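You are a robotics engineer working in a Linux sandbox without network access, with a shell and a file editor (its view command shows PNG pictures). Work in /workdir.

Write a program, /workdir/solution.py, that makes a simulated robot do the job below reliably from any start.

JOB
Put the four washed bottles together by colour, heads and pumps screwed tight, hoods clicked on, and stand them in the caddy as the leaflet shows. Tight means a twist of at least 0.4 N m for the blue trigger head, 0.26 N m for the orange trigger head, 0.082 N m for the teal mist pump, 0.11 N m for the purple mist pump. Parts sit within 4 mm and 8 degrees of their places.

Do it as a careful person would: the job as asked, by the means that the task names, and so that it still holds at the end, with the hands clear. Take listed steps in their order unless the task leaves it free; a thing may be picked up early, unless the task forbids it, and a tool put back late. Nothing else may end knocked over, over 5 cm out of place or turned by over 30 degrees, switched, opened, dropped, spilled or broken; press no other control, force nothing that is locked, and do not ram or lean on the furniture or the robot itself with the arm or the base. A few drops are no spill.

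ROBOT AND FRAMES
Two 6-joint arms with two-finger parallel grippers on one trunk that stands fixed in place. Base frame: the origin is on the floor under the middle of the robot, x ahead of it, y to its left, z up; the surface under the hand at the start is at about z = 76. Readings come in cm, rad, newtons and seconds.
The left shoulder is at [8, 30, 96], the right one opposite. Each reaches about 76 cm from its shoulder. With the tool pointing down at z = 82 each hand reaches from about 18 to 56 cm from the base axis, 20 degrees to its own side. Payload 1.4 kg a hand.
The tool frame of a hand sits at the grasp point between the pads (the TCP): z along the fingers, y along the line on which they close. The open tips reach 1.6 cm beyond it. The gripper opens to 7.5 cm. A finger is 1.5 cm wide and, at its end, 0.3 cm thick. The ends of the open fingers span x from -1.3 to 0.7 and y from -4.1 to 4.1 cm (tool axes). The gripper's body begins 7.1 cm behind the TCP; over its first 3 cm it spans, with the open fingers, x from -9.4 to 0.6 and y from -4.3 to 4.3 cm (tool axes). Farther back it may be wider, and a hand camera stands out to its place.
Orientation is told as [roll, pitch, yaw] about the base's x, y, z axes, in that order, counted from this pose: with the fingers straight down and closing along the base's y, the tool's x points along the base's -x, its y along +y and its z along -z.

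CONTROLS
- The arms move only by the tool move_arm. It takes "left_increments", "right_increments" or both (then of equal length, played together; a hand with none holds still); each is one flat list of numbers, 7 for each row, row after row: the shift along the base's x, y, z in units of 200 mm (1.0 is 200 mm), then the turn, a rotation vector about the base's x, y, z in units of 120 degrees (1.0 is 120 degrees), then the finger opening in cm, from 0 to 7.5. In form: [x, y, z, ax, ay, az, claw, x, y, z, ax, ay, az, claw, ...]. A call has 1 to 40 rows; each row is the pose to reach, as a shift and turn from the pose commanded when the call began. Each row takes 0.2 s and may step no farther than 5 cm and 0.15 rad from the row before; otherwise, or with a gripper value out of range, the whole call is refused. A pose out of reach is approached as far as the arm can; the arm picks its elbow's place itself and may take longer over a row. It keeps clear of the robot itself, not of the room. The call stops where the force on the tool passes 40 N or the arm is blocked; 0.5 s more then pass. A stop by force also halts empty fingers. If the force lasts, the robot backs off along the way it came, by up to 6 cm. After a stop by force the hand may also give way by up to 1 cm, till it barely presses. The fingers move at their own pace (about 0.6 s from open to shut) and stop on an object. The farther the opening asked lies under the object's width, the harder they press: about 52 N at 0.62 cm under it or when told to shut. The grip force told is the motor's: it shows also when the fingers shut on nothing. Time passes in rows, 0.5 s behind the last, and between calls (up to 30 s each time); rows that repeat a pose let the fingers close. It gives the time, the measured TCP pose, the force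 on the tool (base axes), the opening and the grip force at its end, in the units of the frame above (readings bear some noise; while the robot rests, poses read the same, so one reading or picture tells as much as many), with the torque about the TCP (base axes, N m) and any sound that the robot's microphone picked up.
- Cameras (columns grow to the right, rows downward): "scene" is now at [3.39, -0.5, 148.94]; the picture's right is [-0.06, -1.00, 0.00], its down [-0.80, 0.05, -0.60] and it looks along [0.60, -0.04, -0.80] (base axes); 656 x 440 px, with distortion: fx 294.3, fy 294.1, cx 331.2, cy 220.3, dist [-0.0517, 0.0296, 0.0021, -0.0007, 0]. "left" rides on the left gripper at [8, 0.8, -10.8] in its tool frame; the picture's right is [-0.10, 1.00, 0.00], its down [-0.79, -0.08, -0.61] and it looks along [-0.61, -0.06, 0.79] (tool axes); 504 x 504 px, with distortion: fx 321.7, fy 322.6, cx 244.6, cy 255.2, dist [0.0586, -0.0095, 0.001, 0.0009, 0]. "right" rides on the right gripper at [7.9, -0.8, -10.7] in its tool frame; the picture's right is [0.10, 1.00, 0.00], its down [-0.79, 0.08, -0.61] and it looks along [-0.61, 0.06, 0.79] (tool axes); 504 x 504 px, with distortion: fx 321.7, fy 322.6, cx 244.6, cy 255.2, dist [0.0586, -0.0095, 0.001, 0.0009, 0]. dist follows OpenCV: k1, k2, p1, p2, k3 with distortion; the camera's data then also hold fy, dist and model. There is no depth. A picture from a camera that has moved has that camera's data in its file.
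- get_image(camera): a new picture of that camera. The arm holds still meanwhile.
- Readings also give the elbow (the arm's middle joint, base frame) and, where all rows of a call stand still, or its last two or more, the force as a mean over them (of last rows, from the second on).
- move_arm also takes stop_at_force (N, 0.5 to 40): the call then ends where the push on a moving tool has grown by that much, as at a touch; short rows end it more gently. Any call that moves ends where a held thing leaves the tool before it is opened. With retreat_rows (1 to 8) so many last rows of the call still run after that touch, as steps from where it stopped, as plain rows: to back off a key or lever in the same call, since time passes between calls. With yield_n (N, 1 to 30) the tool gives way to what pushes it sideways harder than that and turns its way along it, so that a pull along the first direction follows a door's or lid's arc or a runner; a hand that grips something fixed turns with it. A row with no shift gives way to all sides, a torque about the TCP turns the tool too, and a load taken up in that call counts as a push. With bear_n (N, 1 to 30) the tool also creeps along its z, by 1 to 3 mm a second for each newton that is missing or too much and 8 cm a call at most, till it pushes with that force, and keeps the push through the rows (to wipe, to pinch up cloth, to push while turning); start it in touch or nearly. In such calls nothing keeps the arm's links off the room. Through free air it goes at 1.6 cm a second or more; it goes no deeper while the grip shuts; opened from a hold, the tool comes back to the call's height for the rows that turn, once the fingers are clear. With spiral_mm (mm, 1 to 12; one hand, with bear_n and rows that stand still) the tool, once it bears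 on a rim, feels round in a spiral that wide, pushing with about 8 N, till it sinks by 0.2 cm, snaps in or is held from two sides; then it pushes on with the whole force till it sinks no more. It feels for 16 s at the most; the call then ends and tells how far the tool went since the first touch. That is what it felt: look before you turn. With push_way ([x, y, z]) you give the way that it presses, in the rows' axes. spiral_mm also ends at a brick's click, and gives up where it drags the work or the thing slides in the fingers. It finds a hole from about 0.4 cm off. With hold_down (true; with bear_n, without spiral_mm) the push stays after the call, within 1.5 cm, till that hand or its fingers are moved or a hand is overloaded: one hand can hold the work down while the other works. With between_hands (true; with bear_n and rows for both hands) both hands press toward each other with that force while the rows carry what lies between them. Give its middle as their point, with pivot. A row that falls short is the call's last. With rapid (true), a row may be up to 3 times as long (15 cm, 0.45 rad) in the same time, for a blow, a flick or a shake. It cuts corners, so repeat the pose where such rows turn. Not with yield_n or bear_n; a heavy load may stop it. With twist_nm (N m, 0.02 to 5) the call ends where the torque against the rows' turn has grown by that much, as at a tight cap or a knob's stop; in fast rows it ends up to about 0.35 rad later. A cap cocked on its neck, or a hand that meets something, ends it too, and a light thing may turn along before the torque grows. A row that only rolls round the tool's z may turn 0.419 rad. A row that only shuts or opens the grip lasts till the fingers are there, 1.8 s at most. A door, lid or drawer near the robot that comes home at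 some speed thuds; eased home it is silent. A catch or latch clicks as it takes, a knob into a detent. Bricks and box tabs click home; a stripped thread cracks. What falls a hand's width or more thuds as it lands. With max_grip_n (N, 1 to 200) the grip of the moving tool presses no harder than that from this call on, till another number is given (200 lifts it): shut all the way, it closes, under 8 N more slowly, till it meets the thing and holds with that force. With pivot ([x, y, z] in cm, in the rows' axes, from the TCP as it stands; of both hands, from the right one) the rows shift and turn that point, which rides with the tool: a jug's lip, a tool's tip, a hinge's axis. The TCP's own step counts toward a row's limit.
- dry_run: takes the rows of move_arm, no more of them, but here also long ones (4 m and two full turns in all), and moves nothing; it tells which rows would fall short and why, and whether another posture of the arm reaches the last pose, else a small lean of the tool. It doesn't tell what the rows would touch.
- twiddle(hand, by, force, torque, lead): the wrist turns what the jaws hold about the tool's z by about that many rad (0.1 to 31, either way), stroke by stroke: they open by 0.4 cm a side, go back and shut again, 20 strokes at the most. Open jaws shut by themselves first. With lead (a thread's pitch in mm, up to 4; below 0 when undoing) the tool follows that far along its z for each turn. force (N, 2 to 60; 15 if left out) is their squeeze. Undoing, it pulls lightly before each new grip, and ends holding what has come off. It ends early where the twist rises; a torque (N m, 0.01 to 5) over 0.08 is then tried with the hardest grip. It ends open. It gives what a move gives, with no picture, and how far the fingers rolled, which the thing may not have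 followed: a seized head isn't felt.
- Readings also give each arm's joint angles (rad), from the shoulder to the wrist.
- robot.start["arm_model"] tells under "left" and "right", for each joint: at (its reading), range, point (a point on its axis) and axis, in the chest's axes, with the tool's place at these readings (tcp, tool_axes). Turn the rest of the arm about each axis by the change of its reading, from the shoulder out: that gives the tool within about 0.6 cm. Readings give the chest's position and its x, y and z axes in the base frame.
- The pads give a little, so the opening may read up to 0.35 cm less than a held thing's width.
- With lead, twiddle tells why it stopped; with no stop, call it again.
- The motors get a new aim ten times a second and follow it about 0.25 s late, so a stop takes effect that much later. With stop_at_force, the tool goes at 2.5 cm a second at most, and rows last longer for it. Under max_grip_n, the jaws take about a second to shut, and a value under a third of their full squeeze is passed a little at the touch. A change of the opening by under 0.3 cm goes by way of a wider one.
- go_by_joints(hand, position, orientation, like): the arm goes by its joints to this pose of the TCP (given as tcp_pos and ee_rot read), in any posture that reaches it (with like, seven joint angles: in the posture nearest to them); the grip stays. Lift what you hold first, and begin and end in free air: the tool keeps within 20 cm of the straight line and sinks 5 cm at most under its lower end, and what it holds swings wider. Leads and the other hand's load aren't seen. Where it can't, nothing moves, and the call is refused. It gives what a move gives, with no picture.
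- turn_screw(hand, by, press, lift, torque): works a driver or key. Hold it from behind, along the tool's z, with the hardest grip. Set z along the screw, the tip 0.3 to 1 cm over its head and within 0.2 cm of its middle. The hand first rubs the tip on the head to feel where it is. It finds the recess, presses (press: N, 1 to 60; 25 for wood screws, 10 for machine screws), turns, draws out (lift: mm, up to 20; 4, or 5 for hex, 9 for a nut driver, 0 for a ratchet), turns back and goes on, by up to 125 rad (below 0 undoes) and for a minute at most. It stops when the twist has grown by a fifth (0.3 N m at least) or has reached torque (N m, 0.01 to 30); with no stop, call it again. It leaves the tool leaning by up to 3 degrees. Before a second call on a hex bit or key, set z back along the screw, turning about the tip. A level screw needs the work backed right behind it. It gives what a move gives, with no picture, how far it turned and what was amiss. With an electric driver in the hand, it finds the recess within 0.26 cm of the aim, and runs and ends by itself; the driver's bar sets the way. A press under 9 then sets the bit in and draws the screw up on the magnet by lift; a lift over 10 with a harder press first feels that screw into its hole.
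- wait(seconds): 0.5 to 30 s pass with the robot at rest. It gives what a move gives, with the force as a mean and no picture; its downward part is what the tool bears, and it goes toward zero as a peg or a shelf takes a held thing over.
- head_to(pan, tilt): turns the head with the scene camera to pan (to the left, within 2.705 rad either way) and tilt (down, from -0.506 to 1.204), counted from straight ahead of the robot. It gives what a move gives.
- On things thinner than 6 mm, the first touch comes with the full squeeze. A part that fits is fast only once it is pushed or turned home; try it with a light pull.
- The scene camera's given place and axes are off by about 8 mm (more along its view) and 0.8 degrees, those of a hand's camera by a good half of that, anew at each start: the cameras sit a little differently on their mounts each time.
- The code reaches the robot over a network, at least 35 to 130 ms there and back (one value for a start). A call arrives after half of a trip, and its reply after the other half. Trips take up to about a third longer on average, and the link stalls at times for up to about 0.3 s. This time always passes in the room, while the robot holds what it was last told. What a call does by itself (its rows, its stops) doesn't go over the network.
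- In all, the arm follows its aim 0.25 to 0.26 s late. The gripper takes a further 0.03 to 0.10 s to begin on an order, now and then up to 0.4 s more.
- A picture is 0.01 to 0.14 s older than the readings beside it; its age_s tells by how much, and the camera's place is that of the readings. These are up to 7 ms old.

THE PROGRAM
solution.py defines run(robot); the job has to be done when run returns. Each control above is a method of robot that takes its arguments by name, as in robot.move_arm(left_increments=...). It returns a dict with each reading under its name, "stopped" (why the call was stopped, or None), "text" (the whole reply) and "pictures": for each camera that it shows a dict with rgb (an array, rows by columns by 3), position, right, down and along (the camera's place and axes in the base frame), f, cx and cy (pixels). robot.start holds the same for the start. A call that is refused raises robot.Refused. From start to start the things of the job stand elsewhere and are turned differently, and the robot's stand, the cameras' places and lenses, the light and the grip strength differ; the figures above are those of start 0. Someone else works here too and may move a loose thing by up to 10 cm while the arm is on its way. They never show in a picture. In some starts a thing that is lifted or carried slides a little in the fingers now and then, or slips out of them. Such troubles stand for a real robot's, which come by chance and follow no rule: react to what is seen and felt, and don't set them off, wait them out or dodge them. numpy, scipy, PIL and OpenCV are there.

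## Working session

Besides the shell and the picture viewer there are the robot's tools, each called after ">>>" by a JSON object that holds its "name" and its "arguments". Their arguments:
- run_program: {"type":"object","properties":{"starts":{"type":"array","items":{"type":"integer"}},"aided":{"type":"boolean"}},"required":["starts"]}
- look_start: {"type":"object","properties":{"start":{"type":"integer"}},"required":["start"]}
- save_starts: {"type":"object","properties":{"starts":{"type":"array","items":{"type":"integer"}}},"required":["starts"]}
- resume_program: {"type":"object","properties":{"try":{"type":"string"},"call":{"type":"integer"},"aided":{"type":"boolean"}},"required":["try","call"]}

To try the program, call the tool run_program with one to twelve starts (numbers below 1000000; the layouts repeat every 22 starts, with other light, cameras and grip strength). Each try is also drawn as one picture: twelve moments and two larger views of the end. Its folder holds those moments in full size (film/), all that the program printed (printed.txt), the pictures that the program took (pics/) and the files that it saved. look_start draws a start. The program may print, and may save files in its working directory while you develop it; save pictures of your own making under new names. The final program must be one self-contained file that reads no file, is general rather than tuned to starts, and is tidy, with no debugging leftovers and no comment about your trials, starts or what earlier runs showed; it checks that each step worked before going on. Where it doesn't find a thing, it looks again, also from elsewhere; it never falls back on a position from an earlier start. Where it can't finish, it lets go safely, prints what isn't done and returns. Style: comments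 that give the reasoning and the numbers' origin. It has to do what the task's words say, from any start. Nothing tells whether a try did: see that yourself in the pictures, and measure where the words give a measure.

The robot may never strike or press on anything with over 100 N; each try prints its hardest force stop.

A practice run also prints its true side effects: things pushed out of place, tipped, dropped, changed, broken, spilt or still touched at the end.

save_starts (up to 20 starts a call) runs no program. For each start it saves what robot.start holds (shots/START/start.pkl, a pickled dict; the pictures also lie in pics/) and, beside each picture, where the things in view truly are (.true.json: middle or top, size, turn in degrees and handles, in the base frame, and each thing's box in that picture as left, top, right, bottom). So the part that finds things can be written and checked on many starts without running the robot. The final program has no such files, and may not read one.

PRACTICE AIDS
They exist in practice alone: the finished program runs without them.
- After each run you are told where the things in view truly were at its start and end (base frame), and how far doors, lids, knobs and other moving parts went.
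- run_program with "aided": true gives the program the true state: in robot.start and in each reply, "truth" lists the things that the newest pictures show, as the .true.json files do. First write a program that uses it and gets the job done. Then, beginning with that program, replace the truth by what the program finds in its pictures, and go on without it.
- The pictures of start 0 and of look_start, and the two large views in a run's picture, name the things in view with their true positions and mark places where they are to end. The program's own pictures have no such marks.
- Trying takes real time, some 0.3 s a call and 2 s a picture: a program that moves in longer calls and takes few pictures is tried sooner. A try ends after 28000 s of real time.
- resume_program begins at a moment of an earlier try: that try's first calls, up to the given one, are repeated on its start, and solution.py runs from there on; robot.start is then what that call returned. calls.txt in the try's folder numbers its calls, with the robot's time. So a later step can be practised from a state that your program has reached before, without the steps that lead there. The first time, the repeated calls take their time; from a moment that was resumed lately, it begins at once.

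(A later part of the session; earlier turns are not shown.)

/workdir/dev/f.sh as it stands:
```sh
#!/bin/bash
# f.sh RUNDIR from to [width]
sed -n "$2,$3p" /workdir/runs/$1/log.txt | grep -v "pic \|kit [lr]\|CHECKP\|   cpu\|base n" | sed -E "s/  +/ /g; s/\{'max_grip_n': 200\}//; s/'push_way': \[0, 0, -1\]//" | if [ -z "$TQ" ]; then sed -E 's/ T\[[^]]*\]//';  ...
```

```bash
cd /workdir; cat src/g_sight.py
```

```text
# ---------------------------------------------------------------------------------------------
# Looking for things
# ---------------------------------------------------------------------------------------------

def in_the_way(cell, thing, grow=0.03):
    """What may hide a thing."""
    return [(s, T, grow) for s, T in FURNITURE + [(TRAY, TRAY_POSE)] + cell.loose(thing)]


def look_at(cell, arms, points, distance, earlier=(), without=(), beside=(), side=(0, 0, 0)):
    """A picture of points from about that distance, by whichever of arms shows most of them from
    a side that the earlier views have not, or from the side given. None if no hand can get there.
    The other arm is parked first, unless it is at work; beside is then the room that it needs."""
    target, count, found = points.mean(0), 8000, []
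    for arm in arms:
        blockers = FURNITURE + cell.loose(arm.held, *without) + cell.other(arm).shapes() * bool(beside)
        ways = at(spin(2, RNG.uniform(-np.pi, np.pi, count)) @ spin(1, RNG.uniform(0.6 if beside else 0.2, 1.3, count)), UP)
        far = distance * RNG.uniform(0.85, 1.4, count)
        # The camera aims below the target, which so stays above the fingers in the picture.
        cameras = (pose(target + far[:, None] * ways, swing(UP, -ways))
                   @ spin(2, RNG.uniform(-np.pi, np.pi, count)) @ spin(0, RNG.uniform(-0.45, -0.1, count)))
        postures = arm.posture(cameras @ inv(arm.mount))
        novelty = np.min([np.sin(angle(ways, v.pose[:3, 3] - target)) for v in earlier] + [np.full(count, 0.9)], 0)
        merits = (1.5 * novelty - 4 * abs(ways @ side - 0.65) - far / distance - 0.1 * norm(postures - arm.q, axis=1)
                  + np.minimum(leeway(postures), 0.3))
        if arm.held:
            merits -= 0.1 * peril(at(cameras @ inv(arm.mount) @ arm.grip, arm.held.shape.centre))
        usable = (leeway(postures) > 0.12) & (above_bench(cameras @ inv(arm.mount), arm.opening) > 3 + TALLEST * cell.wary)
        chosen = np.flatnonzero(usable)
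        chosen = chosen[np.argsort(-merits[chosen] - RNG.uniform(0, 0.7, len(chosen)))[:240 if beside else 80]]
        obstacles = standing_by(cell, arm) + list(beside)
        for i in chosen[clearance(arm, postures[chosen], arm.opening, obstacles, arm.load) > 1.7][:70] if len(chosen) else ():
            eye, tool, local = cameras[i, :3, 3], cameras[i] @ inv(arm.mount), carry(inv(cameras[i]), points)
            slope = local[:, :2] / local[:, 2:]
            seen = (abs(slope) < 0.7).all(1) & (slope[:, 1] < 0.35)
            for shape, T in blockers + fingers(tool, arm.opening) + ([(arm.held.shape, tool @ arm.grip)] if arm.held else []):
                seen &= shape.entry(T, eye, points - eye) > 1
            found.append((merits[i] + 3 * seen.mean(), arm, postures[i]))
    for _, arm, posture in sorted(found, key=lambda f: -f[0])[:3]:
        try:
            if not beside:
                park(cell, cell.other(arm))
            travel(cell, arm, posture)
            view = cell.hand_view(arm)
            view.robot += [(arm.held.shape, inv(arm.mount) @ arm.grip, 0.3)] if arm.held else []
            return view
        except Blocked:
            continue


def area(xs, ys):
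    return box(np.linspace(*xs, 7), np.linspace(*ys, 7), [MAT_TOP + 1.5])


# Directions spread evenly over the sphere, along a spiral that advances by the golden angle.
SIDES = at(spin(2, 2.39996 * np.arange(160)) @ spin(1, np.arccos(np.linspace(-0.994, 0.994, 160))), UP)


@lru_cache(None)
def looks(shape):
    """How a shape looks from each of SIDES: 56 points spread over what shows, whether each is
    white rather than coloured, and the area shown in cm2. A bottle's label counts as white."""
    middle, size = (shape.low + shape.high) / 2, norm(shape.high - shape.low) / 2
    grid, found = box(*[np.linspace(-size, size, 60)] * 2, [-300]), []
    for side in SIDES:
        eye, rays = middle + 300 * side, grid @ swing(UP, side).T
        entries = np.array([solid.entry(eye, rays, -0.04) for solid in shape.solids])
        hits = np.flatnonzero(entries.min(0) < np.inf)
        i = hits[np.linspace(0, len(hits) - 1, 56).astype(int)]
        points, solids = eye + entries[:, i].min(0)[:, None] * rays[i], entries[:, i].argmin(0)
        white = np.array([solid.paint not in HUES for solid in shape.solids])[solids]
        if shape.handles[0][0] == 'body':
            white |= abs(points[:, 2] / shape.solids[1].high[2] - 0.37) < 0.25
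        found.append((points, white, len(hits) * (2 * size / 59) ** 2))
    return [np.array(column) for column in zip(*found)]


class Evidence:
    """What each pixel of a view says for (up to 1) or against (down to -1) a part being there."""

    CELL = 3  # what lies behind a pixel is worked out for every third one

    def __init__(self, view, known):
        self.view, self.eye, self.maps = view, view.pose[:3, 3], {}
        v, u = np.mgrid[1:view.size[1]:self.CELL, 1:view.size[0]:self.CELL]
        self.rays, self.grid = view.rays(np.c_[u.ravel(), v.ravel()]), u.shape
        floor = (MAT_TOP - self.eye[2]) / np.minimum(self.rays[:, 2], -1e-3)
        points = self.eye + floor[:, None] * self.rays
        on_bench = within(points, (BENCH_X[0], BENCH_Y[0], 0), (BENCH_X[1], BENCH_Y[1], 99))
        plain = self.entry([(PUMP_RACK, HOME, 0.1), (HEAD_RACK, HOME, 0.1), (TRAY, TRAY_POSE, 0.1)])
        # Caddy, leaflet and clutter bear the job's colours too, and so may what lies beyond the bench.
        busy = self.entry([(s, T, 0.3) for s, T in [(CADDY, HOME), (LEAFLET, HOME)] + CLUTTER])
        self.trust = self.full(np.where((busy > plain) | (busy > floor) & on_bench, 1, 0.4))
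        self.depth = np.minimum(plain, busy + 0.5)
        self.leave_out([(s, view.pose @ T, grow + 0.1) for s, T, grow in view.robot] + [(s, T, 0.25) for s, T in known])
        # White shows where it is unlike the mat or the bench behind it.
        self.white = np.zeros_like(self.trust)
        for level in (MAT_TOP, BENCH_TOP):
            behind = self.full(on_bench & (ground(points) == level) & (self.depth == np.inf)) > 0
            if behind.sum() > 500:
                tints = view.tints[behind]
                nearer = norm(tints[:, :2] - np.median(tints[::7, :2], 0), axis=1) - norm(tints[:, :2], axis=1)
                self.white[behind] = np.minimum(np.maximum(nearer / 0.15, -0.8), 0.8 * ramp(tints[:, 2], -0.3, 0.1))

    def entry(self, shapes):
        return np.min([s.entry(T, self.eye, self.rays, grow) for s, T, grow in shapes], 0)

    def leave_out(self, shapes):
        self.depth[self.entry(shapes) < np.inf] = 0
        self.maps = {}

    def full(self, coarse):
        return cv2.resize(np.float32(coarse.reshape(self.grid)), tuple(self.view.size), interpolation=cv2.INTER_NEAREST)

    def map(self, colour):
        """For each pixel: the evidence for that colour, that for white, and how far one sees there."""
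        if colour not in self.maps:
            own, coloured = self.view.paint(colour), np.max([self.view.paint(c) for c in HUES], 0)
            # Another paint may be another thing in front, or a gleam, so it speaks less against this one.
            against = (1 - own) * (1 - 0.7 * np.maximum(coloured, self.white))
            values = np.dstack([own * self.trust - 0.7 * against, 0.5 * self.white * (1 - coloured) - 0.3 * own])
            self.maps[colour] = np.dstack([cv2.GaussianBlur(values, (0, 0), 1), np.where(self.view.lit, self.full(self.depth), 0)])
        return self.maps[colour]

    def rays_through(self, colour, count):
        """Rows of the eye and a ray through a random pixel of that colour."""
        value, _, front = np.moveaxis(self.map(colour), -1, 0)
        pixels = np.argwhere((value > 0.5) & (front > 0))[:, ::-1]
        pixels = pixels[RNG.integers(len(pixels), size=count)] if len(pixels) > 3 else pixels[:0]
        return np.c_[np.tile(self.eye, (len(pixels), 1)), self.view.rays(pixels)]

    def at(self, points, colour, white=False):
        """The evidence at points, and whether each is in sight."""
        uv, depth = self.view.project(points)
        values = lookup(self.map(colour), uv)
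        seen = (depth < values[..., 2]) & (depth > 2) & (uv > 0).all(-1) & (uv < self.view.size).all(-1)
        return np.where(white, values[..., 1], values[..., 0]) * seen, seen

    def of(self, thing, T):
        """For a thing at poses T: the evidence summed over its picture, that at its coloured points
        alone, and the number of these that are in sight."""
        towards = at(inv(T), self.eye) - thing.shape.centre
        points, white, size = (table[np.argmax(towards @ SIDES.T, -1)] for table in looks(thing.shape))
        values, seen = self.at(carry(T, points), thing.colour, white)
        return np.array([values.sum(-1) * size / np.maximum(norm(towards, axis=-1), 12),
                         (values * ~white).sum(-1), (seen & ~white).sum(-1)])


def weigh(evidences, thing, T):
    return sum(e.of(thing, T) for e in evidences)


def laid(shape, guesses):
    """Poses from rows of x, y, yaw, tilt, roll and a height, or 0 for lying on mat or bench."""
    x, y, yaw, tilt, roll, height = guesses.T
    T = pose(np.c_[x, y, 0 * x]) @ spin(2, yaw) @ spin(1, tilt) @ spin(2, roll)
    corners = carry(T, shape.corners[::3])
    T[:, 2, 3] = np.where(height > 0, height, (ground(corners) - corners[..., 2]).max(1))
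    return T


def ways_to_rest(thing):
    """Each as the mean and spread of the tilt in degrees, the height (see laid; None for any), how
    many poses of that kind are tried on the edges, and a handicap for the rarer kinds."""
    leaning = (90, 50, None, 6, 0.04)
    return {'body': [(0, 0, 0, 2, 0), (0, 0, CADDY_FLOOR, 1, 0.03), (95, 7, 0, 4, 0), leaning],
            'hood': [(0, 0, 0, 2, 0), (90, 0, 0, 3, 0.02), (0, 0, MAT_TOP + HOOD_SEAT, 1, 0.02), leaning],
            'pump': [(0, 0, PUMP_RACK.high[2], 1, 0), (100, 8, 0, 4, 0), (0, 0, MAT_TOP + LOOSE['pump'], 1, 0.01), leaning],
            'head': [(0, 0, HEAD_RACK.high[2], 2, 0), (98, 9, 0, 8, 0), (180, 0, 0, 2, 0.03),
                     (0, 0, MAT_TOP + LOOSE['head'], 2, 0.01), leaning]}[thing.kinds[0]]


def first_guesses(thing, evidences, way):
    """Random poses of one kind, each covering a pixel of the thing's colour."""
    tilt, loose, height, wanted, _ = way
    count = 60000 if height is None else 700 * wanted + 500
    eyes, rays = np.hsplit(np.vstack([e.rays_through(thing.colour, count // len(evidences)) for e in evidences]), 2)
    if height is None and len(rays):
        # With the height unknown, only spots count that have the colour in the other views too.
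        spots = eyes + rays * (RNG.uniform(BENCH_TOP, 92, (len(rays), 1)) - eyes[:, 2:]) / rays[:, 2:]
        agreed = sum(e.at(spots, thing.colour)[0] for e in evidences) + RNG.uniform(0, 1.5, len(spots))
        spots = np.tile(spots[np.argsort(-agreed)[:1500]], (6, 1))
    points, white, _ = looks(thing.shape)
    n, own = len(spots if height is None and len(rays) else rays), points[~white]
    roll = RNG.choice([-90, 90], n) + RNG.normal(0, loose, n)  # a head lies on its side
    guesses = np.c_[np.zeros((n, 2)), RNG.uniform(-np.pi, np.pi, n), RNG.normal(tilt, loose, n) * DEG, roll * DEG,
                    np.full(n, 1 if height is None else height)]
    if n:
        T = laid(thing.shape, guesses)
        points = (T[:, :3, :3] @ own[RNG.integers(len(own), size=n), :, None])[..., 0] + T[:, :3, 3]
        if height is None:
            guesses[:, [0, 1, 5]] += spots - points
        else:
            guesses[:, :2] = (eyes + rays * (points - eyes)[:, 2:] / rays[:, 2:] - points)[:, :2]
    return guesses


def candidates(thing, evidences, way, obstacles):
    """The likeliest poses of one kind by colour: the best first guesses, bettered by random steps."""
    shape, (tilt, loose, height, wanted, _) = thing.shape, way
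    marks = np.array([[0, 0, 0], [3 * (not thing.round), 0, shape.high[2]]])

    def distinct(guesses, scores, count):
        best = np.argsort(-scores)[:1500]
        chosen, guesses, scores, places = [], guesses[best], scores[best], carry(laid(shape, guesses[best]), marks)
        while len(chosen) < count and scores.max() > 0:
            chosen.append(scores.argmax())
            scores[norm(places - places[chosen[-1]], axis=2).max(1) < 0.15 * shape.high[2] + 0.6] = 0
        return guesses[chosen]

    guesses = first_guesses(thing, evidences, way)
    if not len(guesses):
        return []
    scores = weigh(evidences, thing, laid(shape, guesses))[0]
    for size, kept in ((1.2, 40), (1, 24), (0.8, 14), (0.6, 8), (0.5, 6), (0.4, 4), (0.3, 4), (0.2, 4)):
        guesses = distinct(guesses, scores, kept * wanted)
        if not len(guesses):
            return []
        steps = RNG.normal(size=(8 + 160 // kept, len(guesses), 6)) * size * [0.5, 0.5, 0.3, 0.2, 0.25, 0.6 * (height is None)]
        steps[0] = 0
        trials = guesses + steps
        trials[..., 3] = np.clip(trials[..., 3], (tilt - 2 * loose) * DEG, (tilt + 2 * loose) * DEG)
        scores = weigh(evidences, thing, laid(shape, trials.reshape(-1, 6)))[0].reshape(len(steps), -1)
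        guesses, scores = trials[scores.argmax(0), np.arange(len(guesses))], scores.max(0)
    # What is raised or leans needs something to rest on, and nothing reaches deep into something else.
    points = carry(laid(shape, guesses), shape.skin(1.0))
    if height != 0:
        scores[gaps(points, obstacles, 2, False).min(1) > 1.2] = 0
    if not height:
        scores[gaps(points, FURNITURE, 2).min(1) < -1] = 0
    return laid(shape, distinct(guesses, scores, wanted))


def search(cell, thing, evidences):
    """Colours propose poses, and edges choose among them. Leaves the thing at the best pose and
    returns True if that is convincing, else at the most colourful one, or at None."""
    views, blockers, found = [e.view for e in evidences], in_the_way(cell, thing), []
    for way in ways_to_rest(thing):
        for guess in candidates(thing, evidences, way, cell.scenery(thing)):
            thing.pose = guess
            for shift, turn in ((0.4, 9), (0.3, 6), (0.2, 3)):
                cover = spread(shift, turn) if way[1] else resting(thing, shift, turn)
                sight = unit(thing.middle - views[-1].pose[:3, 3])  # along it, one view tells least
                cover[:3, :3] += np.outer(sight, sight) * (3 * shift) ** 2 * (way[2] is None)
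                fit = Fit(views, [(thing.shape, thing.pose)], thing.middle, without_spin(thing, cover), blockers, 3)
                thing.pose = fit.move @ thing.pose
                if fit.support < 0.7 - 0.03 * turn:
                    break
            score, agreed, seen = weigh(evidences, thing, thing.pose)
            enough = fit.count > 40 and seen > 12 and agreed > 0.2 * seen
            # A wrong pose matches one view more easily than several.
            single = sum(trace.share for trace in fit.traces) < 1
            found.append((fit.support * enough - way[4] - 0.06 * single, score, thing.pose))
        if found and max(f[0] for f in found) > 0.88:
            break
    # A right pose finds edges under 85 to 100 % of its outline, a wrong one under 75 % at most.
    sure = [f for f in found if f[0] > 0.78]
    cell.note('text', thing, 'search', len(views), np.sort([f[0] for f in found])[::-1][:3])
    thing.pose = (max(sure, key=lambda f: f[0]) if sure else max(found, key=lambda f: f[1], default=[None] * 3))[2]
    return bool(sure)


def set_right_way_round(cell, hood, views):
    """A hood's outline is the same either way round. But the darkest part of its open end has about
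    a fifth of the hood's full brightness, that of its closed end more than half."""
    height, votes = hood.shape.high[2], 0
    for view, way in itertools.product(views, (-1, 1)):
        facing = way * hood.pose[:3, 2] @ unit(view.pose[:3, 3] - hood.middle)
        end = carry(hood.pose, lathe([(radius, height * (0.5 + 0.52 * way)) for radius in (0.25, 0.5, 0.75)]))
        end = end[view.shows(end, in_the_way(cell, hood, 0.2))]
        if facing > 0.35 and len(end) > 40:
            dark, full = (np.percentile(lookup(view.rgb, view.project(points)[0]).max(1), share)
                          for points, share in ((end, 20), (carry(hood.pose, 0.9 * hood.shape.skin(0.4)), 85)))
            cell.note('text', 'END', hood, way, facing, dark / full)
            votes += way * facing * np.clip(dark / full - 0.5, -0.25, 0.25)
    if votes < 0:
        hood.pose = hood.pose @ pose(height * UP) @ spin(0, np.pi)


# The left and right half of the work. Then, for when nothing hints at a thing: the racks, behind
# the caddy, the tray, and the bench's far left, its two ends and its front edge.
AREAS = [area(*spans) for spans in (((-19, 22), (-8, 48)), ((-19, 14), (-46, -8)), ((0, 14), (-38, -14)), ((4, 15), (-16, 16)),
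                                    ((8, 34), (-70, -38)), ((12, 36), (6, 46)), ((-19, 10), (-72, -40)),
                                    ((-19, 14), (38, 60)), ((-19, -4), (-20, 20)))]


def overview(cell):
    """Views of everything, from above whatever may stand on the bench."""
    views, cell.wary = [cell.scene_view()], True
    for hand, points, distance in [('left', AREAS[0], 36)] * 2 + [('right', AREAS[1], 30)] * 2:
        views += filter(None, [look_at(cell, [cell.arms[hand]], points, distance, views)])
    cell.wary = False
    return views


def survey(cell, lost, views):
    """Finds the things in lost, first in the views given, then from as many further places as it
    takes. Those that stay unseen are left without a pose."""
    for thing in lost:
        thing.pose, thing.missing, thing.inspected, thing.stationed = None, True, False, False
        thing.searches += 1
    lost, areas = sorted(lost, key=lambda t: -t.shape.high[2]), itertools.cycle(AREAS[2:])
    for count in range(16):
        # A thing may still be rolling or toppling, so a fresh view is not tied to old ones.
        evidences = [Evidence(view, cell.loose(*lost)) for view in views[-3 if count else 0:]]
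        for recent in [evidences, evidences[-2:], evidences[-1:]][:min(count, 2) + 1]:
            # What is found is left out of the evidence, which may clear the way for another part of its colour.
            colours = set(CLOSURE)
            while colours:
                tried, colours = [t for t in lost if t.colour in colours], set()
                for thing in tried:
                    hint = thing.pose if recent is not evidences else None
                    if search(cell, thing, recent):
                        lost.remove(thing)
                        thing.missing, thing.searches = False, 0
                        if thing.kinds == ('hood',):
                            set_right_way_round(cell, thing, [e.view for e in recent])
                        colours.add(thing.colour)
                        for evidence in evidences:
                            evidence.leave_out([(thing.shape, thing.pose, 0.25)])
                    elif hint is not None:
                        thing.pose = hint
        if not lost:
            return
        thing = lost[count // 3 % len(lost)]
        if thing.pose is not None and count % 4 < 3:
            points, distance = carry(thing.pose, thing.shape.skin(1.5)), 21
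        else:
            points, distance = next(areas), 26
        views = views[-3:] + list(filter(None, [look_at(cell, cell.arms.values(), points, distance, views[-3:], lost)]))
    for thing in lost:
        thing.pose = None
```

```bash
cd /workdir; cat src/g_track.py; grep -n "STEP\|FAILED\|BUG\|PUSH\|HOOK\|OUTLOOK" runs/030_start66/log.txt | cut -c1-200
```

```text
# ---------------------------------------------------------------------------------------------
# Keeping track of things that have been found
# ---------------------------------------------------------------------------------------------

def without_spin(thing, cover):
    """A round thing's turn about its own axis does not show, so a fit shall leave it alone."""
    keep = np.eye(6)
    if thing.round:
        keep[3:, 3:] -= 0.99 * np.outer(thing.pose[:3, 2], thing.pose[:3, 2])
    return keep @ cover @ keep.T


def resting(thing, shift, turn):
    """Covariance for a thing that may have moved along its support, but hardly off it."""
    if abs(thing.pose[2, 2]) > 0.995:
        return spread([shift, shift, 0.06], [0.4, 0.4, turn] if thing.kinds[0] == 'body' else [1, 1, turn])
    return spread([shift, shift, 0.15], [turn / 2, turn / 2, turn])


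def level(thing):
    """What stands on mat, bench or the caddy's floor is truly upright and at that height, and what
    lies there touches it."""
    floor = CADDY_FLOOR if in_caddy(thing.pose) else ground(thing.middle)
    corners = carry(thing.pose, thing.shape.corners)
    sunk = np.max(ground(corners) - corners[:, 2])
    if thing.standing and thing.kinds[0] not in TUBE and abs(thing.pose[2, 3] - floor) < 0.6:
        thing.pose = pose([*thing.middle[:2], floor], swing(thing.pose[:3, 2], UP) @ thing.pose[:3, :3])
    elif not thing.standing and abs(sunk) < 0.5:
        thing.pose = shifted(thing.pose, sunk * UP)


def in_view(cell, thing, view, least=30):
    return len(Trace(view, [(thing.shape, thing.pose)], thing.middle, in_the_way(cell, thing), 3).uv) > least


def refit(cell, thing, views, cover, tries=2, least=0.68):
    """Moves a thing's noted pose to where the views show it and returns that Fit, or None if they
    do not show it there."""
    parts, cover = [(thing.shape, thing.pose)], without_spin(thing, cover)
    fit = max((Fit(views, parts, thing.middle, cover, in_the_way(cell, thing), 3) for _ in range(tries)),
              key=lambda f: f.support)
    cell.note('fit', thing, views, fit)
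    T = fit.move @ thing.pose
    # A label or deep shade can hide the colour, but then a long, flawless outline is proof enough.
    flawless = fit.count > 80 and fit.support > 0.92
    if fit.count > 20 and fit.support > least and (flawless or any(agreement(cell, v, thing, T) > 0.2 for v in views)):
        thing.pose, thing.missing = T, False
        return fit


def agreement(cell, view, thing, T):
    """How much of its colour a view shows where a thing at pose T has it; 1 if too little of that is
    in sight. At the right pose this is above 0.25, and nearly always above 0.5."""
    towards = at(inv(T), view.pose[:3, 3]) - thing.shape.centre
    points, white, _ = (table[np.argmax(SIDES @ towards)] for table in looks(thing.shape))
    points = carry(T, points[~white])
    seen = view.shows(points, in_the_way(cell, thing, 0.3) + [(thing.shape, T, -0.1)])
    if seen.sum() < 8 or seen.mean() < 0.4:
        return 1.0
    return lookup(view.paint(thing.colour), view.project(points[seen])[0]).mean()


def check(cell, view):
    """Notes the things that a view shows to be gone from their places."""
    for thing in cell.things:
        if thing.pose is not None and not cell.holder(thing) and agreement(cell, view, thing, thing.pose) < 0.2:
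            thing.missing = True
            cell.note('text', thing, 'MISSING')
    return view


def look(cell, arm):
    return check(cell, cell.hand_view(arm))


def see_resting(cell, arm, thing, *views):
    """Finds a thing that should rest about where it is noted; failing that, looks wider and wider.
    One view tells little about some turns, which a wide search would so leave to chance."""
    level(thing)
    if any(in_view(cell, thing, view) for view in views):
        doubt = arm.doubt(arm.q, thing.middle)
        for shift, turn, tries, least in ((0.15, 1.5, 1, 0.85), (0.3, 4, 2, 0.76), (0.7, 10, 4, 0.66)):
            if refit(cell, thing, views, resting(thing, shift, turn) + doubt, tries, least):
                thing.inspected = least > 0.7
                return
        thing.missing = True
    if thing.missing:
        raise Failed(f'the {thing} is not where it was')


def slack(arm, slide, swivel):
    """Covariance of a held thing. Flat pads fix it sideways, but it can slide along them, swivel
    between them, and roll a little about its own axis."""
    axes, thing = np.kron(np.eye(2), arm.pose[:3, :3]), arm.held
    axes[:3, 3:] = np.cross(arm.pose[:3, :3].T, thing.middle - arm.pose[:3, 3]).T
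    cover = axes @ spread([slide, 0.05, slide], [0.7, swivel, 0.7]) @ axes.T
    cover[3:, 3:] += np.outer(thing.pose[:3, 2], thing.pose[:3, 2]) * (0.6 * swivel * DEG) ** 2
    return cover


SLIPS = ((0.1, 1.5, 1, 0.86), (0.25, 5, 2, 0.78), (0.6, 14, 5, 0.68))  # slide, swivel, tries, least support


def see_held(cell, arm, view):
    """Finds a held thing in its hand's picture: near where it was, else swung far round between the pads."""
    trials = [(0, *slip) for slip in SLIPS] + [(way * far, 0.6, 14, 3, 0.8) for far in (30, 55, 80) for way in (1, -1)]
    for swung, slide, swivel, tries, least in trials if in_view(cell, arm.held, view) else ():
        arm.held.pose = arm.pose @ spin(1, swung * DEG) @ arm.grip
        if refit(cell, arm.held, [view], slack(arm, slide, swivel), tries, least):
            arm.grip = inv(arm.pose) @ arm.held.pose
            return True
    arm.locate()
    return False


def fit_base(cell, view, base, pivot):
    """Fits what a held thing is to go on or in: a bottle, or else the caddy. None if too little shows."""
    shape, T = (base.shape, base.pose) if base else (CADDY, HOME)
    blockers = [blocker for blocker in in_the_way(cell, base) if blocker[0] is not shape]
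    fit = Fit([view], [(shape, T)], pivot, spread(0.2, 0.3), blockers, 3)
    cell.note('text', f'base n{fit.count} sup{fit.support:.2f}', fit.step)
    return fit if fit.count > 60 and fit.support > 0.7 else None


def sight(cell, arm, base, goal=None):
    """Finds exactly how a held thing stands to its base (see fit_base). One camera tells little
    along its line of sight, and a hand's own often does not show the base at all, so the other
    hand looks too. Given the tool's goal it goes where it sees well and is out of the way, else it
    looks from where it is. Returns whether the held thing showed."""
    thing, other, here = arm.held, cell.other(arm), arm.q
    views = [look(cell, arm)]
    seen = see_held(cell, arm, views[0])
    if not other.parked:
        views.append(look(cell, other))
    views = [v for v in views if (in_view(cell, base, v, 70) if base else fit_base(cell, v, None, thing.middle))]
    if goal is not None and not other.held:
        low = carry(thing.pose, thing.shape.skin(1.2))
        points = np.vstack([low, low[low[:, 2] < low[:, 2].min() + 5] * [1, 1, 0] + (low[:, 2].min() - 2) * UP])
        beside = [part for T in (arm.pose, goal, backed(goal, BACK)) for part in arm.shapes(arm.posture(T), FULL_OPEN)]
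        for _ in range(2 - len(views)):
            views += filter(None, [look_at(cell, [other], points, 23, views, [thing, base], beside)])
    if base and views:
        see_resting(cell, other if len(views) > 1 else arm, base, *views)
    elif base and goal is not None:  # the other hand cannot get there, so this one looks from aside
        aside = look_at(cell, [arm], carry(base.pose, base.shape.skin(1.2)), 19, without=[base])
        see_resting(cell, arm, base, *filter(None, [aside]))
        travel(cell, arm, here)
        arm.refuge = arm.pose
        return see_held(cell, arm, look(cell, arm))
    return compare(cell, arm, base, views) or seen


def compare(cell, arm, base, views):
    """Each view is tied to the base, so that the arms' errors cancel. What it then tells of the
    held thing counts by the weight of its fit, less what the tie leaves open."""
    thing, start, pivot = arm.held, arm.held.pose, arm.held.middle
    doubt = 1.5 * arm.doubt(arm.q, pivot) + spread(0.08, 0.3)
    weight, pull, slips = np.zeros((6, 6)), np.zeros(6), []
    for view in views:
        tie = in_view(cell, thing, view) and fit_base(cell, view, base, pivot)
        if not tie:
            continue
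        view.pose = inv(tie.move) @ view.pose
        sure = np.linalg.inv(np.linalg.inv(tie.weight + tie.prior) + spread(0.03, 0.2))
        for slide, swivel, tries, least in SLIPS[:2]:  # its own hand has seen any larger slip
            fit = refit(cell, thing, [view], slack(arm, slide, swivel) + doubt, tries + 1, least - 0.04)
            if fit:
                share = sure @ np.linalg.inv(sure + fit.weight)
                weight += share @ fit.weight
                pull += share @ (fit.weight + fit.prior) @ step_between(start, thing.pose, pivot)
                thing.pose, slips = start, slips + [(slide, swivel)]
                break
    if slips:
        # Part of the difference is the arm's error, the rest lies in the grip.
        loose = slack(arm, *max(slips))
        cover = np.linalg.inv(weight + np.linalg.inv(without_spin(thing, loose + doubt)))
        seen = nudged(start, cover @ pull, pivot)
        cell.note('text', 'COMPARE', len(slips), max(slips), cover @ pull * [1, 1, 1, 57, 57, 57], np.sqrt(np.diag(cover)) * [1, 1, 1, 57, 57, 57])
        arm.learn(arm.q, seen @ inv(arm.grip), np.linalg.inv(cover + loose + spread(0.1, 1)), pivot)
        arm.grip = inv(arm.tool(arm.q)) @ seen
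        arm.locate()
    return bool(slips)


def inspect(cell, thing):
    """What lies is seen from close by and from two sides before a grasp is chosen for it; a hood
    from both its ends."""
    if thing.standing or thing.inspected:
        return
    views, hood = [], thing.kinds == ('hood',)
    for way in (1, -1):
        points, side = carry(thing.pose, thing.shape.skin(1.5)), hood * way * thing.pose[:3, 2]
        views += filter(None, [look_at(cell, cell.arms.values(), points, 19, views, [thing], side=side)])
    if views and not refit(cell, thing, views, spread(0.35, 5), 3):
        thing.missing = True
        raise Failed(f'the {thing} is not where it was')
    if hood:
        set_right_way_round(cell, thing, views)
    thing.inspected = True


def find_missing(cell, colour):
    """Looks for what is gone from its place: from the head, then round where it was, then elsewhere.
    What two searches have not found waits till it is the turn of its colour."""
    lost = [thing for thing in cell.things if thing.missing and (thing.searches < 2 or thing.colour == colour)]
    if not lost:
        return
    hints = [thing.middle for thing in lost if thing.pose is not None]
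    for thing in lost:
        thing.pose = None
    cell.wary = True
    try:
        park(cell, *cell.arms.values())
        views = [check(cell, cell.scene_view())]
        for x, y, _ in hints[:2]:
            views += filter(None, [look_at(cell, cell.arms.values(), area((x - 9, x + 9), (y - 9, y + 9)), 27, views)])
    finally:
        cell.wary = False
    survey(cell, [thing for thing in cell.things if thing.missing and (thing in lost or thing.pose is not None)], views)
44:   STEP screw the teal pump on
115:   STEP screw the teal pump on
149:   STEP tighten the teal pump
194:   STEP put the teal hood on
198:   HOOK drop teal bottle [-10.73  -1.72  88.15]
202:   FAILED the teal bottle slipped in the fingers
212:   STEP put the teal hood on
283:   STEP stand the teal bottle in the caddy
308:   HOOK drop teal bottle [ -5.06 -20.72  95.83]
312:   FAILED the teal bottle slipped in the fingers
321:   STEP stand the teal bottle in the caddy
388:   STEP screw the purple pump on
488:   STEP tighten the purple pump
527:   STEP put the purple hood on
563:   HOOK drop purple hood [-11.27 -13.1   92.91]
567:   FAILED the purple hood slipped in the fingers
578:   STEP put the purple hood on
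581:   OUTLOOK 27.464823227814083 inf 1
582:   FAILED neither a grasp nor a push frees the purple hood
584:   STEP put the purple hood on
587:   OUTLOOK 27.464823227814083 inf 1
588:   FAILED neither a grasp nor a push frees the purple hood
590:   STEP screw the blue head on
654:   OUTLOOK 16.32172066588508 15.392775363614378 1
655:   PUSH orange head right [ 13.41 -33.59  78.16] [ 0.5  -0.36 -0.79] [-3.53  3.54  0.  ] [  7.47 -30.72  78.34] [ 0.85 -0.53  0.03]
681:   STEP screw the blue head on
735:   STEP screw the blue head on
776:   STEP tighten the blue head
846:   STEP stand the blue bottle in the caddy
927:   STEP screw the orange head on
936:   OUTLOOK 10.927001054305151 inf 11
937:   FAILED neither a grasp nor a push frees the orange head
939:   STEP screw the orange head on
942:   OUTLOOK 11.780833777994877 12.254242268877496 5
943:   PUSH orange head right [  9.65 -37.65  79.3 ] [ 0.43  0.53 -0.73] [4.06 4.42 0.  ] [  8.54 -29.99  78.78] [ 0.98  0.13 -0.18]
979:   OUTLOOK 11.182028911031058 inf 1
980:   FAILED neither a grasp nor a push frees the orange head
982:   STEP screw the orange head on
1036:   FAILED the orange head is caught on something
1039:   STEP put the purple hood on
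1042:   OUTLOOK 27.464823227814083 inf 1
1043:   FAILED neither a grasp nor a push frees the purple hood
1045:   STEP put the purple hood on
1048:   OUTLOOK 27.464823227814083 inf 1
1049:   FAILED neither a grasp nor a push frees the purple hood
```

```bash
cd /workdir; dev/f.sh 030_start66 640 690 200; echo ......; dev/f.sh 030_start66 927 1037 200
```

```text
 fit81 blue head n236 sup0.95 d[-0.09 0.02 0.08] r[-0.1 0.1 0.3] -> [ 6.41 -20. 86.73] ax[0.01 0. 1. ] TRUE err[-0.12 -0.01 0.07] tilt0
 #358 t654.9 r n2 p[53.71, -20.28, 93.69] F[-0.2, 0.1, 0.4] o4.0/0.1 
 #359 t655.9 r n2 p[54.3, -20.28, 92.78] F[-1.8, 0.4, 0.3] o4.0/0.0 
 #360 t656.9 r n2 p[54.31, -20.23, 92.78] F[-1.7, -1.0, -0.2] o4.0/0.2 
 #361 t658.4 r n3 p[55.37, -20.11, 90.81] F[-1.7, -0.5, 0.1] o4.0/0.1 {'stop_at_force': 20} 
 #362 t659.4 r n2 p[55.55, -20.23, 90.82] F[-2.7, -0.9, -0.5] o4.0/0.1 
 #363 t660.4 r n2 p[55.55, -20.24, 90.8] F[-0.1, 1.4, 0.8] o4.0/0.0 
 #364 t661.4 r n2 p[55.45, -20.21, 90.83] F[-2.1, 1.0, 0.6] o4.0/0.1 
 #365 t662.4 r n1 p[55.45, -20.17, 90.8] F[0.4, -0.3, 0.4] o1.74/51.9  
 #366 t667.0 r n11 p[55.51, -20.16, 100.73] F[-6.4, -2.2, -2.4] o1.74/52.0 {'stop_at_force': 25} 
 fit82 blue head n312 sup0.86 d[-0.02 0. 0.08] r[ 0.4 0.3 -0.5] -> [ 6.33 -20.04 96.75] ax[ 0.02 -0. 1. ] TRUE err[-0.23 -0.03 0.1 ] tilt0
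 OUTLOOK 16.32172066588508 15.392775363614378 1
 PUSH orange head right [ 13.41 -33.59 78.16] [ 0.5 -0.36 -0.79] [-3.53 3.54 0. ] [ 7.47 -30.72 78.34] [ 0.85 -0.53 0.03]
 #368 t680.0 r n8 p[56.83, -27.75, 103.0] F[-8.2, -1.9, -3.5] o1.74/51.4 
 #370 t682.0 r n6 p[59.66, -29.77, 94.63] F[5.7, 0.7, 0.6] o1.74/52.5 
 fit83 blue head n293 sup0.97 d[ 0. -0.01 0.01] r[-0.3 -0.1 -0.1] -> [ 10.78 -30.61 90.5 ] ax[-0.05 0.14 0.99] TRUE err[-0.17 0. -0.01] tilt9
 #372 t683.3 r n2 p[60.08, -30.31, 94.19] F[-3.2, 0.0, -1.1] o1.74/52.5 
 #373 t684.2 r n2 p[60.68, -30.47, 93.17] F[-6.2, -0.5, -1.1] o1.74/52.1 
 #374 t685.8 r n3 p[61.78, -31.46, 91.36] F[0.0, -1.0, 0.2] o1.74/52.1 {'stop_at_force': 20} 
 #375 t688.4 r n6 p[58.65, -28.09, 91.24] F[4.9, 0.3, 0.8] o1.74/51.5 {'stop_at_force': 12} 
 #376 t689.8 r n3 p[59.69, -29.19, 91.18] F[-6.2, -0.8, -1.8] o1.74/51.4 {'stop_at_force': 20} 
 #377 t692.1 r n5 p[57.77, -28.05, 94.43] F[1.1, 0.2, -1.4] o1.74/51.5 {'stop_at_force': 25} 
 fit84 blue head n274 sup0.94 d[-0.01 0.01 -0. ] r[ 0. -0.2 0.1] -> [ 8.98 -29.04 90.26] ax[-0.05 0.15 0.99] TRUE err[-0.17 0.06 -0.06] tilt10
 fit85 orange head n27 sup0.66 d[-0.06 0.55 -0.02] r[-0.4 3.5 5.4] -> [ 7.29 -30.38 78.45] ax[ 0.89 -0.45 -0.02] TRUE err[-0.94 0.97 -0.67] tilt102
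 orange head search 1 [-0.06 -0.06 -0.06]
 #379 t702.3 r n40 p[45.64, -49.29, 85.83] F[-2.5, 0.6, 1.6] o1.74/51.9 
 #380 t703.2 r n1 p[45.43, -49.26, 84.74] F[2.7, -0.2, -1.3] o1.74/52.0 
 #382 t707.0 r n14 p[53.72, -32.95, 98.27] F[-0.1, -0.2, -1.0] o1.74/51.3 
 orange head search 2 [0.93 0.93 0.88]
 STEP screw the blue head on
 #384 t718.6 r n32 p[36.09, -33.71, 103.31] F[-3.4, 0.2, -2.2] o1.74/52.3 
 fit86 blue head n311 sup0.94 d[ 0.01 -0.02 -0. ] r[-0.2 0.2 0.2] -> [-13.02 -34.03 99.04] ax[ 0.01 -0. 1. ] TRUE err[ 0.02 0.1 -0.03] tilt1
 #386 t724.8 l n26 p[50.86, -5.98, 106.0] F[-5.2, 3.3, -2.8] o7.48/0.0 
 #387 t726.6 l n6 p[39.54, -20.77, 106.48] F[-1.4, 2.1, -0.6] o7.48/0.1 
......
 STEP screw the orange head on
 #519 t963.3 l n22 p[25.7, 54.64, 107.82] F[-1.0, -1.6, -2.8] o3.92/0.2 
 #520 t969.0 r n25 p[56.79, -31.78, 90.9] F[-3.5, 2.6, 0.1] o3.96/0.0 
 #521 t971.2 r n8 p[57.06, -38.94, 81.75] F[-0.4, -0.3, 1.5] o3.96/0.0 
 fit119 orange head n221 sup0.83 d[ 0.53 -0.06 -0.26] r[ 1.1 12. -3.7] -> [ 8.65 -30.96 78.78] ax[ 0.85 -0.5 -0.18] TRUE err[-0.16 0.13 0.4 ] tilt102
 OUTLOOK 10.927001054305151 inf 11
 FAILED neither a grasp nor a push frees the orange head
 STEP screw the orange head on
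 OUTLOOK 11.780833777994877 12.254242268877496 5
 PUSH orange head right [ 9.65 -37.65 79.3 ] [ 0.43 0.53 -0.73] [4.06 4.42 0. ] [ 8.54 -29.99 78.78] [ 0.98 0.13 -0.18]
 #523 t992.8 r n6 p[54.39, -43.05, 91.18] F[-4.9, 4.2, 1.2] o3.96/0.2 
 #524 t993.8 r n1 p[54.33, -43.13, 91.11] F[-2.2, 2.9, -0.6] o0.0/35.3  
 fit120 orange head n108 sup0.73 d[ 0. -0. 0.18] r[0.2 0.3 1.7] -> [ 8.61 -31.03 78.98] ax[ 0.86 -0.48 -0.18] TRUE err[-0.21 -0. 0.6 ] tilt102
 fit121 orange head n113 sup0.75 d[0.03 0.02 0.13] r[0.9 1.8 3.1] -> [ 8.62 -31.06 79. ] ax[ 0.87 -0.45 -0.21] TRUE err[-0.19 -0.09 0.69] tilt102
 fit122 orange head n112 sup0.97 d[ 0.1 0.16 -0.14] r[ 20.2 -10.8 -3.1] -> [ 8.73 -30.85 78.68] ax[ 0.85 -0.48 -0.19] TRUE err[-0.16 0.16 0.08] tilt102
 #526 t995.5 r n4 p[56.92, -40.4, 83.13] F[0.7, 0.1, 0.6] o0.0/35.1 
 fit123 orange head n166 sup0.89 d[0.11 0. 0.04] r[ 0.3 -0.2 -0.6] -> [ 8.85 -30.82 78.57] ax[ 0.85 -0.49 -0.19] TRUE err[-0.04 0.21 -0.03] tilt102
 #528 t996.8 r n2 p[57.34, -39.6, 82.31] F[0.0, 0.1, 1.8] o0.0/34.7 
 #529 t997.8 r n2 p[57.77, -38.97, 81.47] F[-3.9, 1.6, 0.7] o0.0/35.5 
 #530 t998.8 r n2 p[57.87, -39.06, 81.47] F[-4.0, 2.3, 0.4] o0.0/35.3 
 #531 t1000.3 r n3 p[58.69, -37.77, 79.71] F[-1.6, -0.3, 0.2] o0.0/35.4 {'stop_at_force': 20} 
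 #532 t1003.4 r n7 p[62.94, -33.51, 79.64] F[5.1, -3.5, -1.6] o0.0/34.9 {'stop_at_force': 12} 
 #533 t1004.6 r n3 p[62.66, -33.77, 79.34] F[2.1, -0.6, -0.3] o0.0/35.6 {'stop_at_force': 20} 
 #534 t1007.1 r n5 p[60.63, -36.48, 82.84] F[5.0, -1.9, -0.6] o0.0/35.3 {'stop_at_force': 25} 
 fit124 orange head n49 sup0.43 d[0.28 0.23 0.01] r[-0.2 -0. 3.8] -> [ 8.84 -29.93 78.79] ax[ 0.96 0.2 -0.18] TRUE err[ 0.2 -0.25 0.41] tilt102
 orange head search 1 [-0.06 -0.06 -0.06]
 #536 t1012.1 r n16 p[25.66, -54.68, 107.76] F[2.1, -1.7, 2.0] o0.0/35.1 
 #538 t1017.0 r n20 p[52.67, -39.76, 97.27] F[-3.4, 2.0, -1.4] o0.0/35.2 
 orange head search 2 [0.98 0.71 0.62]
 #540 t1020.0 r n5 p[56.68, -32.31, 90.01] F[6.2, -0.6, 0.9] o0.0/34.8 
 #542 t1025.3 r n22 p[56.88, -29.96, 90.2] F[-0.7, 0.2, -0.3] o0.0/35.4 
 fit125 orange head n229 sup0.95 d[ 0. -0.05 0.02] r[-1.2 -0.6 -0.9] -> [ 8.82 -30.96 78.68] ax[ 0.87 -0.45 -0.21] TRUE err[-0.07 -0.03 0.1 ] tilt102
 OUTLOOK 11.182028911031058 inf 1
 FAILED neither a grasp nor a push frees the orange head
 STEP screw the orange head on
 PICK orange head right tube m1.3 op+0.6 z-7.2 | tilt74 az42 p[ 2.4 -28.3 80.2] lw0.44
 #544 t1041.7 r n15 p[45.79, -34.15, 86.27] F[0.3, -0.8, 0.1] o0.0/35.6 
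 #545 t1042.7 r n1 p[45.68, -34.18, 86.15] F[-0.4, 0.5, 0.9] o1.0/0.0  
 fit126 orange head n184 sup0.98 d[ 0.09 0.12 -0.05] r[-0.3 0.7 -0.4] -> [ 8.93 -30.81 78.52] ax[ 0.86 -0.45 -0.22] TRUE err[ 0.04 0.13 -0.03] tilt102
 #547 t1044.3 r n4 p[49.63, -30.57, 80.83] F[-2.8, -0.1, 1.3] o1.0/0.0 
 fit127 orange head n72 sup0.95 d[-0.04 -0.01 -0.2 ] r[-0.1 0.4 0.1] -> [ 8.89 -30.82 78.38] ax[ 0.86 -0.45 -0.23] TRUE err[ 0.01 0.12 -0.16] tilt102
 #549 t1045.5 r n2 p[50.42, -30.05, 80.23] F[-1.2, -0.9, 1.0] o1.0/0.0 
 #550 t1046.5 r n2 p[51.16, -29.26, 79.86] F[-1.4, 0.5, 1.4] o1.0/0.1 
 #551 t1048.1 r n3 p[52.88, -27.76, 79.28] F[-2.4, -2.1, 2.6] o1.0/0.0 {'stop_at_force': 20} 
 #552 t1049.1 r n2 p[52.87, -27.72, 79.29] F[-6.3, -2.3, 2.6] o1.0/0.1 
 #553 t1050.1 r n1 p[52.95, -27.63, 79.25] F[-2.0, -0.9, 1.8] o0.28/52.4  
 #554 t1052.3 r n8 p[51.71, -28.14, 79.3] F[0.0, 0.7, -1.3] o0.28/52.0 {'stop_at_force': 20} 
 lag [-0.11 0.04 0.23 -0.01 -0.02 0.01] [ 0. 0.7 -1.3]
 #555 t1055.0 r n11 p[50.18, -28.62, 79.75] F[0.0, 1.0, -1.3] o0.28/52.4 {'stop_at_force': 20} 
 lag [-0.06 -0.02 0. 0.01 0.01 -0. ] [ 0. 1. -1.3]
 #556 t1056.8 r n6 p[51.03, -29.4, 79.73] F[-3.9, 1.6, 1.8] o0.28/51.8 {'stop_at_force': 20} 
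 lag [-0.17 -0.02 -0.07 0. -0. -0. ] [-3.9 1.6 1.8]
 #557 t1058.2 r n4 p[51.15, -29.15, 79.89] F[-2.6, -1.5, 2.8] o0.28/51.7 {'stop_at_force': 20} 
 lag [ 0.25 -0.05 -0.42 -0.02 0.01 -0.02] [-2.6 -1.5 2.8]
 #558 t1062.6 r n19 p[50.18, -29.62, 79.91] F[-9.8, 1.1, 4.7] o0.28/52.0 {'stop_at_force': 20} 
 lag [ 0.25 -0.13 0.09 -0.01 -0.03 0.01] [-9.8 1.1 4.7]
 #559 t1067.4 r n21 p[49.5, -30.79, 79.96] F[2.6, -5.3, -2.6] o0.28/52.1 {'stop_at_force': 20} 
 lag [-0. 0.33 0.7 0.04 -0. -0. ] [ 2.6 -5.3 -2.6]
 #560 t1068.8 r n3 p[49.83, -30.58, 81.38] F[4.7, -6.6, -4.1] o0.28/51.8 {'stop_at_force': 20} 
 lag [-0.28 0.15 0.18 0. 0.02 -0. ] [ 4.7 -6.6 -4.1]
 #561 t1070.2 r n3 p[49.63, -30.37, 82.13] F[-7.2, 2.8, -2.8] o0.28/52.0 {'stop_at_force': 20} 
 lag [-0.07 0.01 0.21 0. -0. 0. ] [-7.2 2.8 -2.8]
 #562 t1071.5 r n3 p[48.38, -30.48, 82.81] F[4.2, -3.7, -2.2] o0.28/52.5 {'stop_at_force': 20} 
 lag [-0.14 -0.28 -0.6 -0.02 0.01 0. ] [ 4.2 -3.7 -2.2]
 #563 t1073.0 r n4 p[48.13, -30.76, 82.69] F[9.3, 1.0, -0.6] o0.28/50.8 {'stop_at_force': 20} 
 lag [-1.17 -0.44 -0.61 -0.04 0.06 0.02] [ 9.3 1. -0.6]
 #564 t1074.2 r n3 p[48.14, -30.75, 82.76] F[8.0, -2.6, -3.4] o0.28/51.8 {'stop_at_force': 25} 
 #565 t1075.5 r n3 p[48.94, -30.5, 81.96] F[-5.7, 3.9, 1.5] o0.28/51.5 {'stop_at_force': 25} 
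 #566 t1076.9 r n4 p[49.48, -30.44, 81.56] F[-0.8, -3.0, 1.7] o0.28/51.7 {'stop_at_force': 25} 
 #567 t1078.3 r n4 p[49.76, -30.79, 79.74] F[-0.1, 0.2, 0.1] o0.28/51.8 {'stop_at_force': 25} 
 #568 t1082.5 r n18 p[50.29, -29.67, 79.57] F[3.7, -3.3, -2.1] o0.28/51.7 {'stop_at_force': 25} 
 #569 t1086.9 r n19 p[51.2, -29.05, 79.99] F[3.6, -1.7, -3.8] o0.28/52.4 {'stop_at_force': 25} 
 #570 t1088.2 r n4 p[51.18, -29.42, 79.81] F[-0.7, 0.5, -0.3] o0.28/51.7 {'stop_at_force': 25} 
 #571 t1090.0 r n6 p[50.01, -28.64, 79.71] F[3.6, -1.2, -3.5] o0.28/51.8 {'stop_at_force': 25} 
 #572 t1092.8 r n11 p[51.8, -28.06, 79.46] F[-3.3, 0.3, 3.0] o0.28/52.2 {'stop_at_force': 25} 
 #573 t1094.8 r n7 p[53.03, -27.71, 79.32] F[0.8, -0.9, -0.6] o0.28/51.3 {'stop_at_force': 25} 
 #574 t1095.8 r n1 p[53.0, -27.71, 79.24] F[0.1, -0.6, -0.9] o0.94/0.1  
 #575 t1097.4 r n5 p[49.86, -30.57, 80.5] F[2.0, -0.7, -1.9] o0.94/0.0 
 fit128 orange head n97 sup0.78 d[ 0.11 0.06 -0.01] r[ 0.9 -0.8 -0.6] -> [ 9.27 -30.76 78.52] ax[ 0.87 -0.46 -0.2 ] TRUE err[ 0.18 0.09 -0.08] tilt102
 fit129 orange head n102 sup0.93 d[ 0.04 0.11 -0.15] r[3. 1. 0.9] -> [ 9.2 -30.8 78.5] ax[ 0.87 -0.43 -0.24] TRUE err[ 0.11 -0.01 -0.03] tilt102
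 FAILED the orange head is caught on something
```

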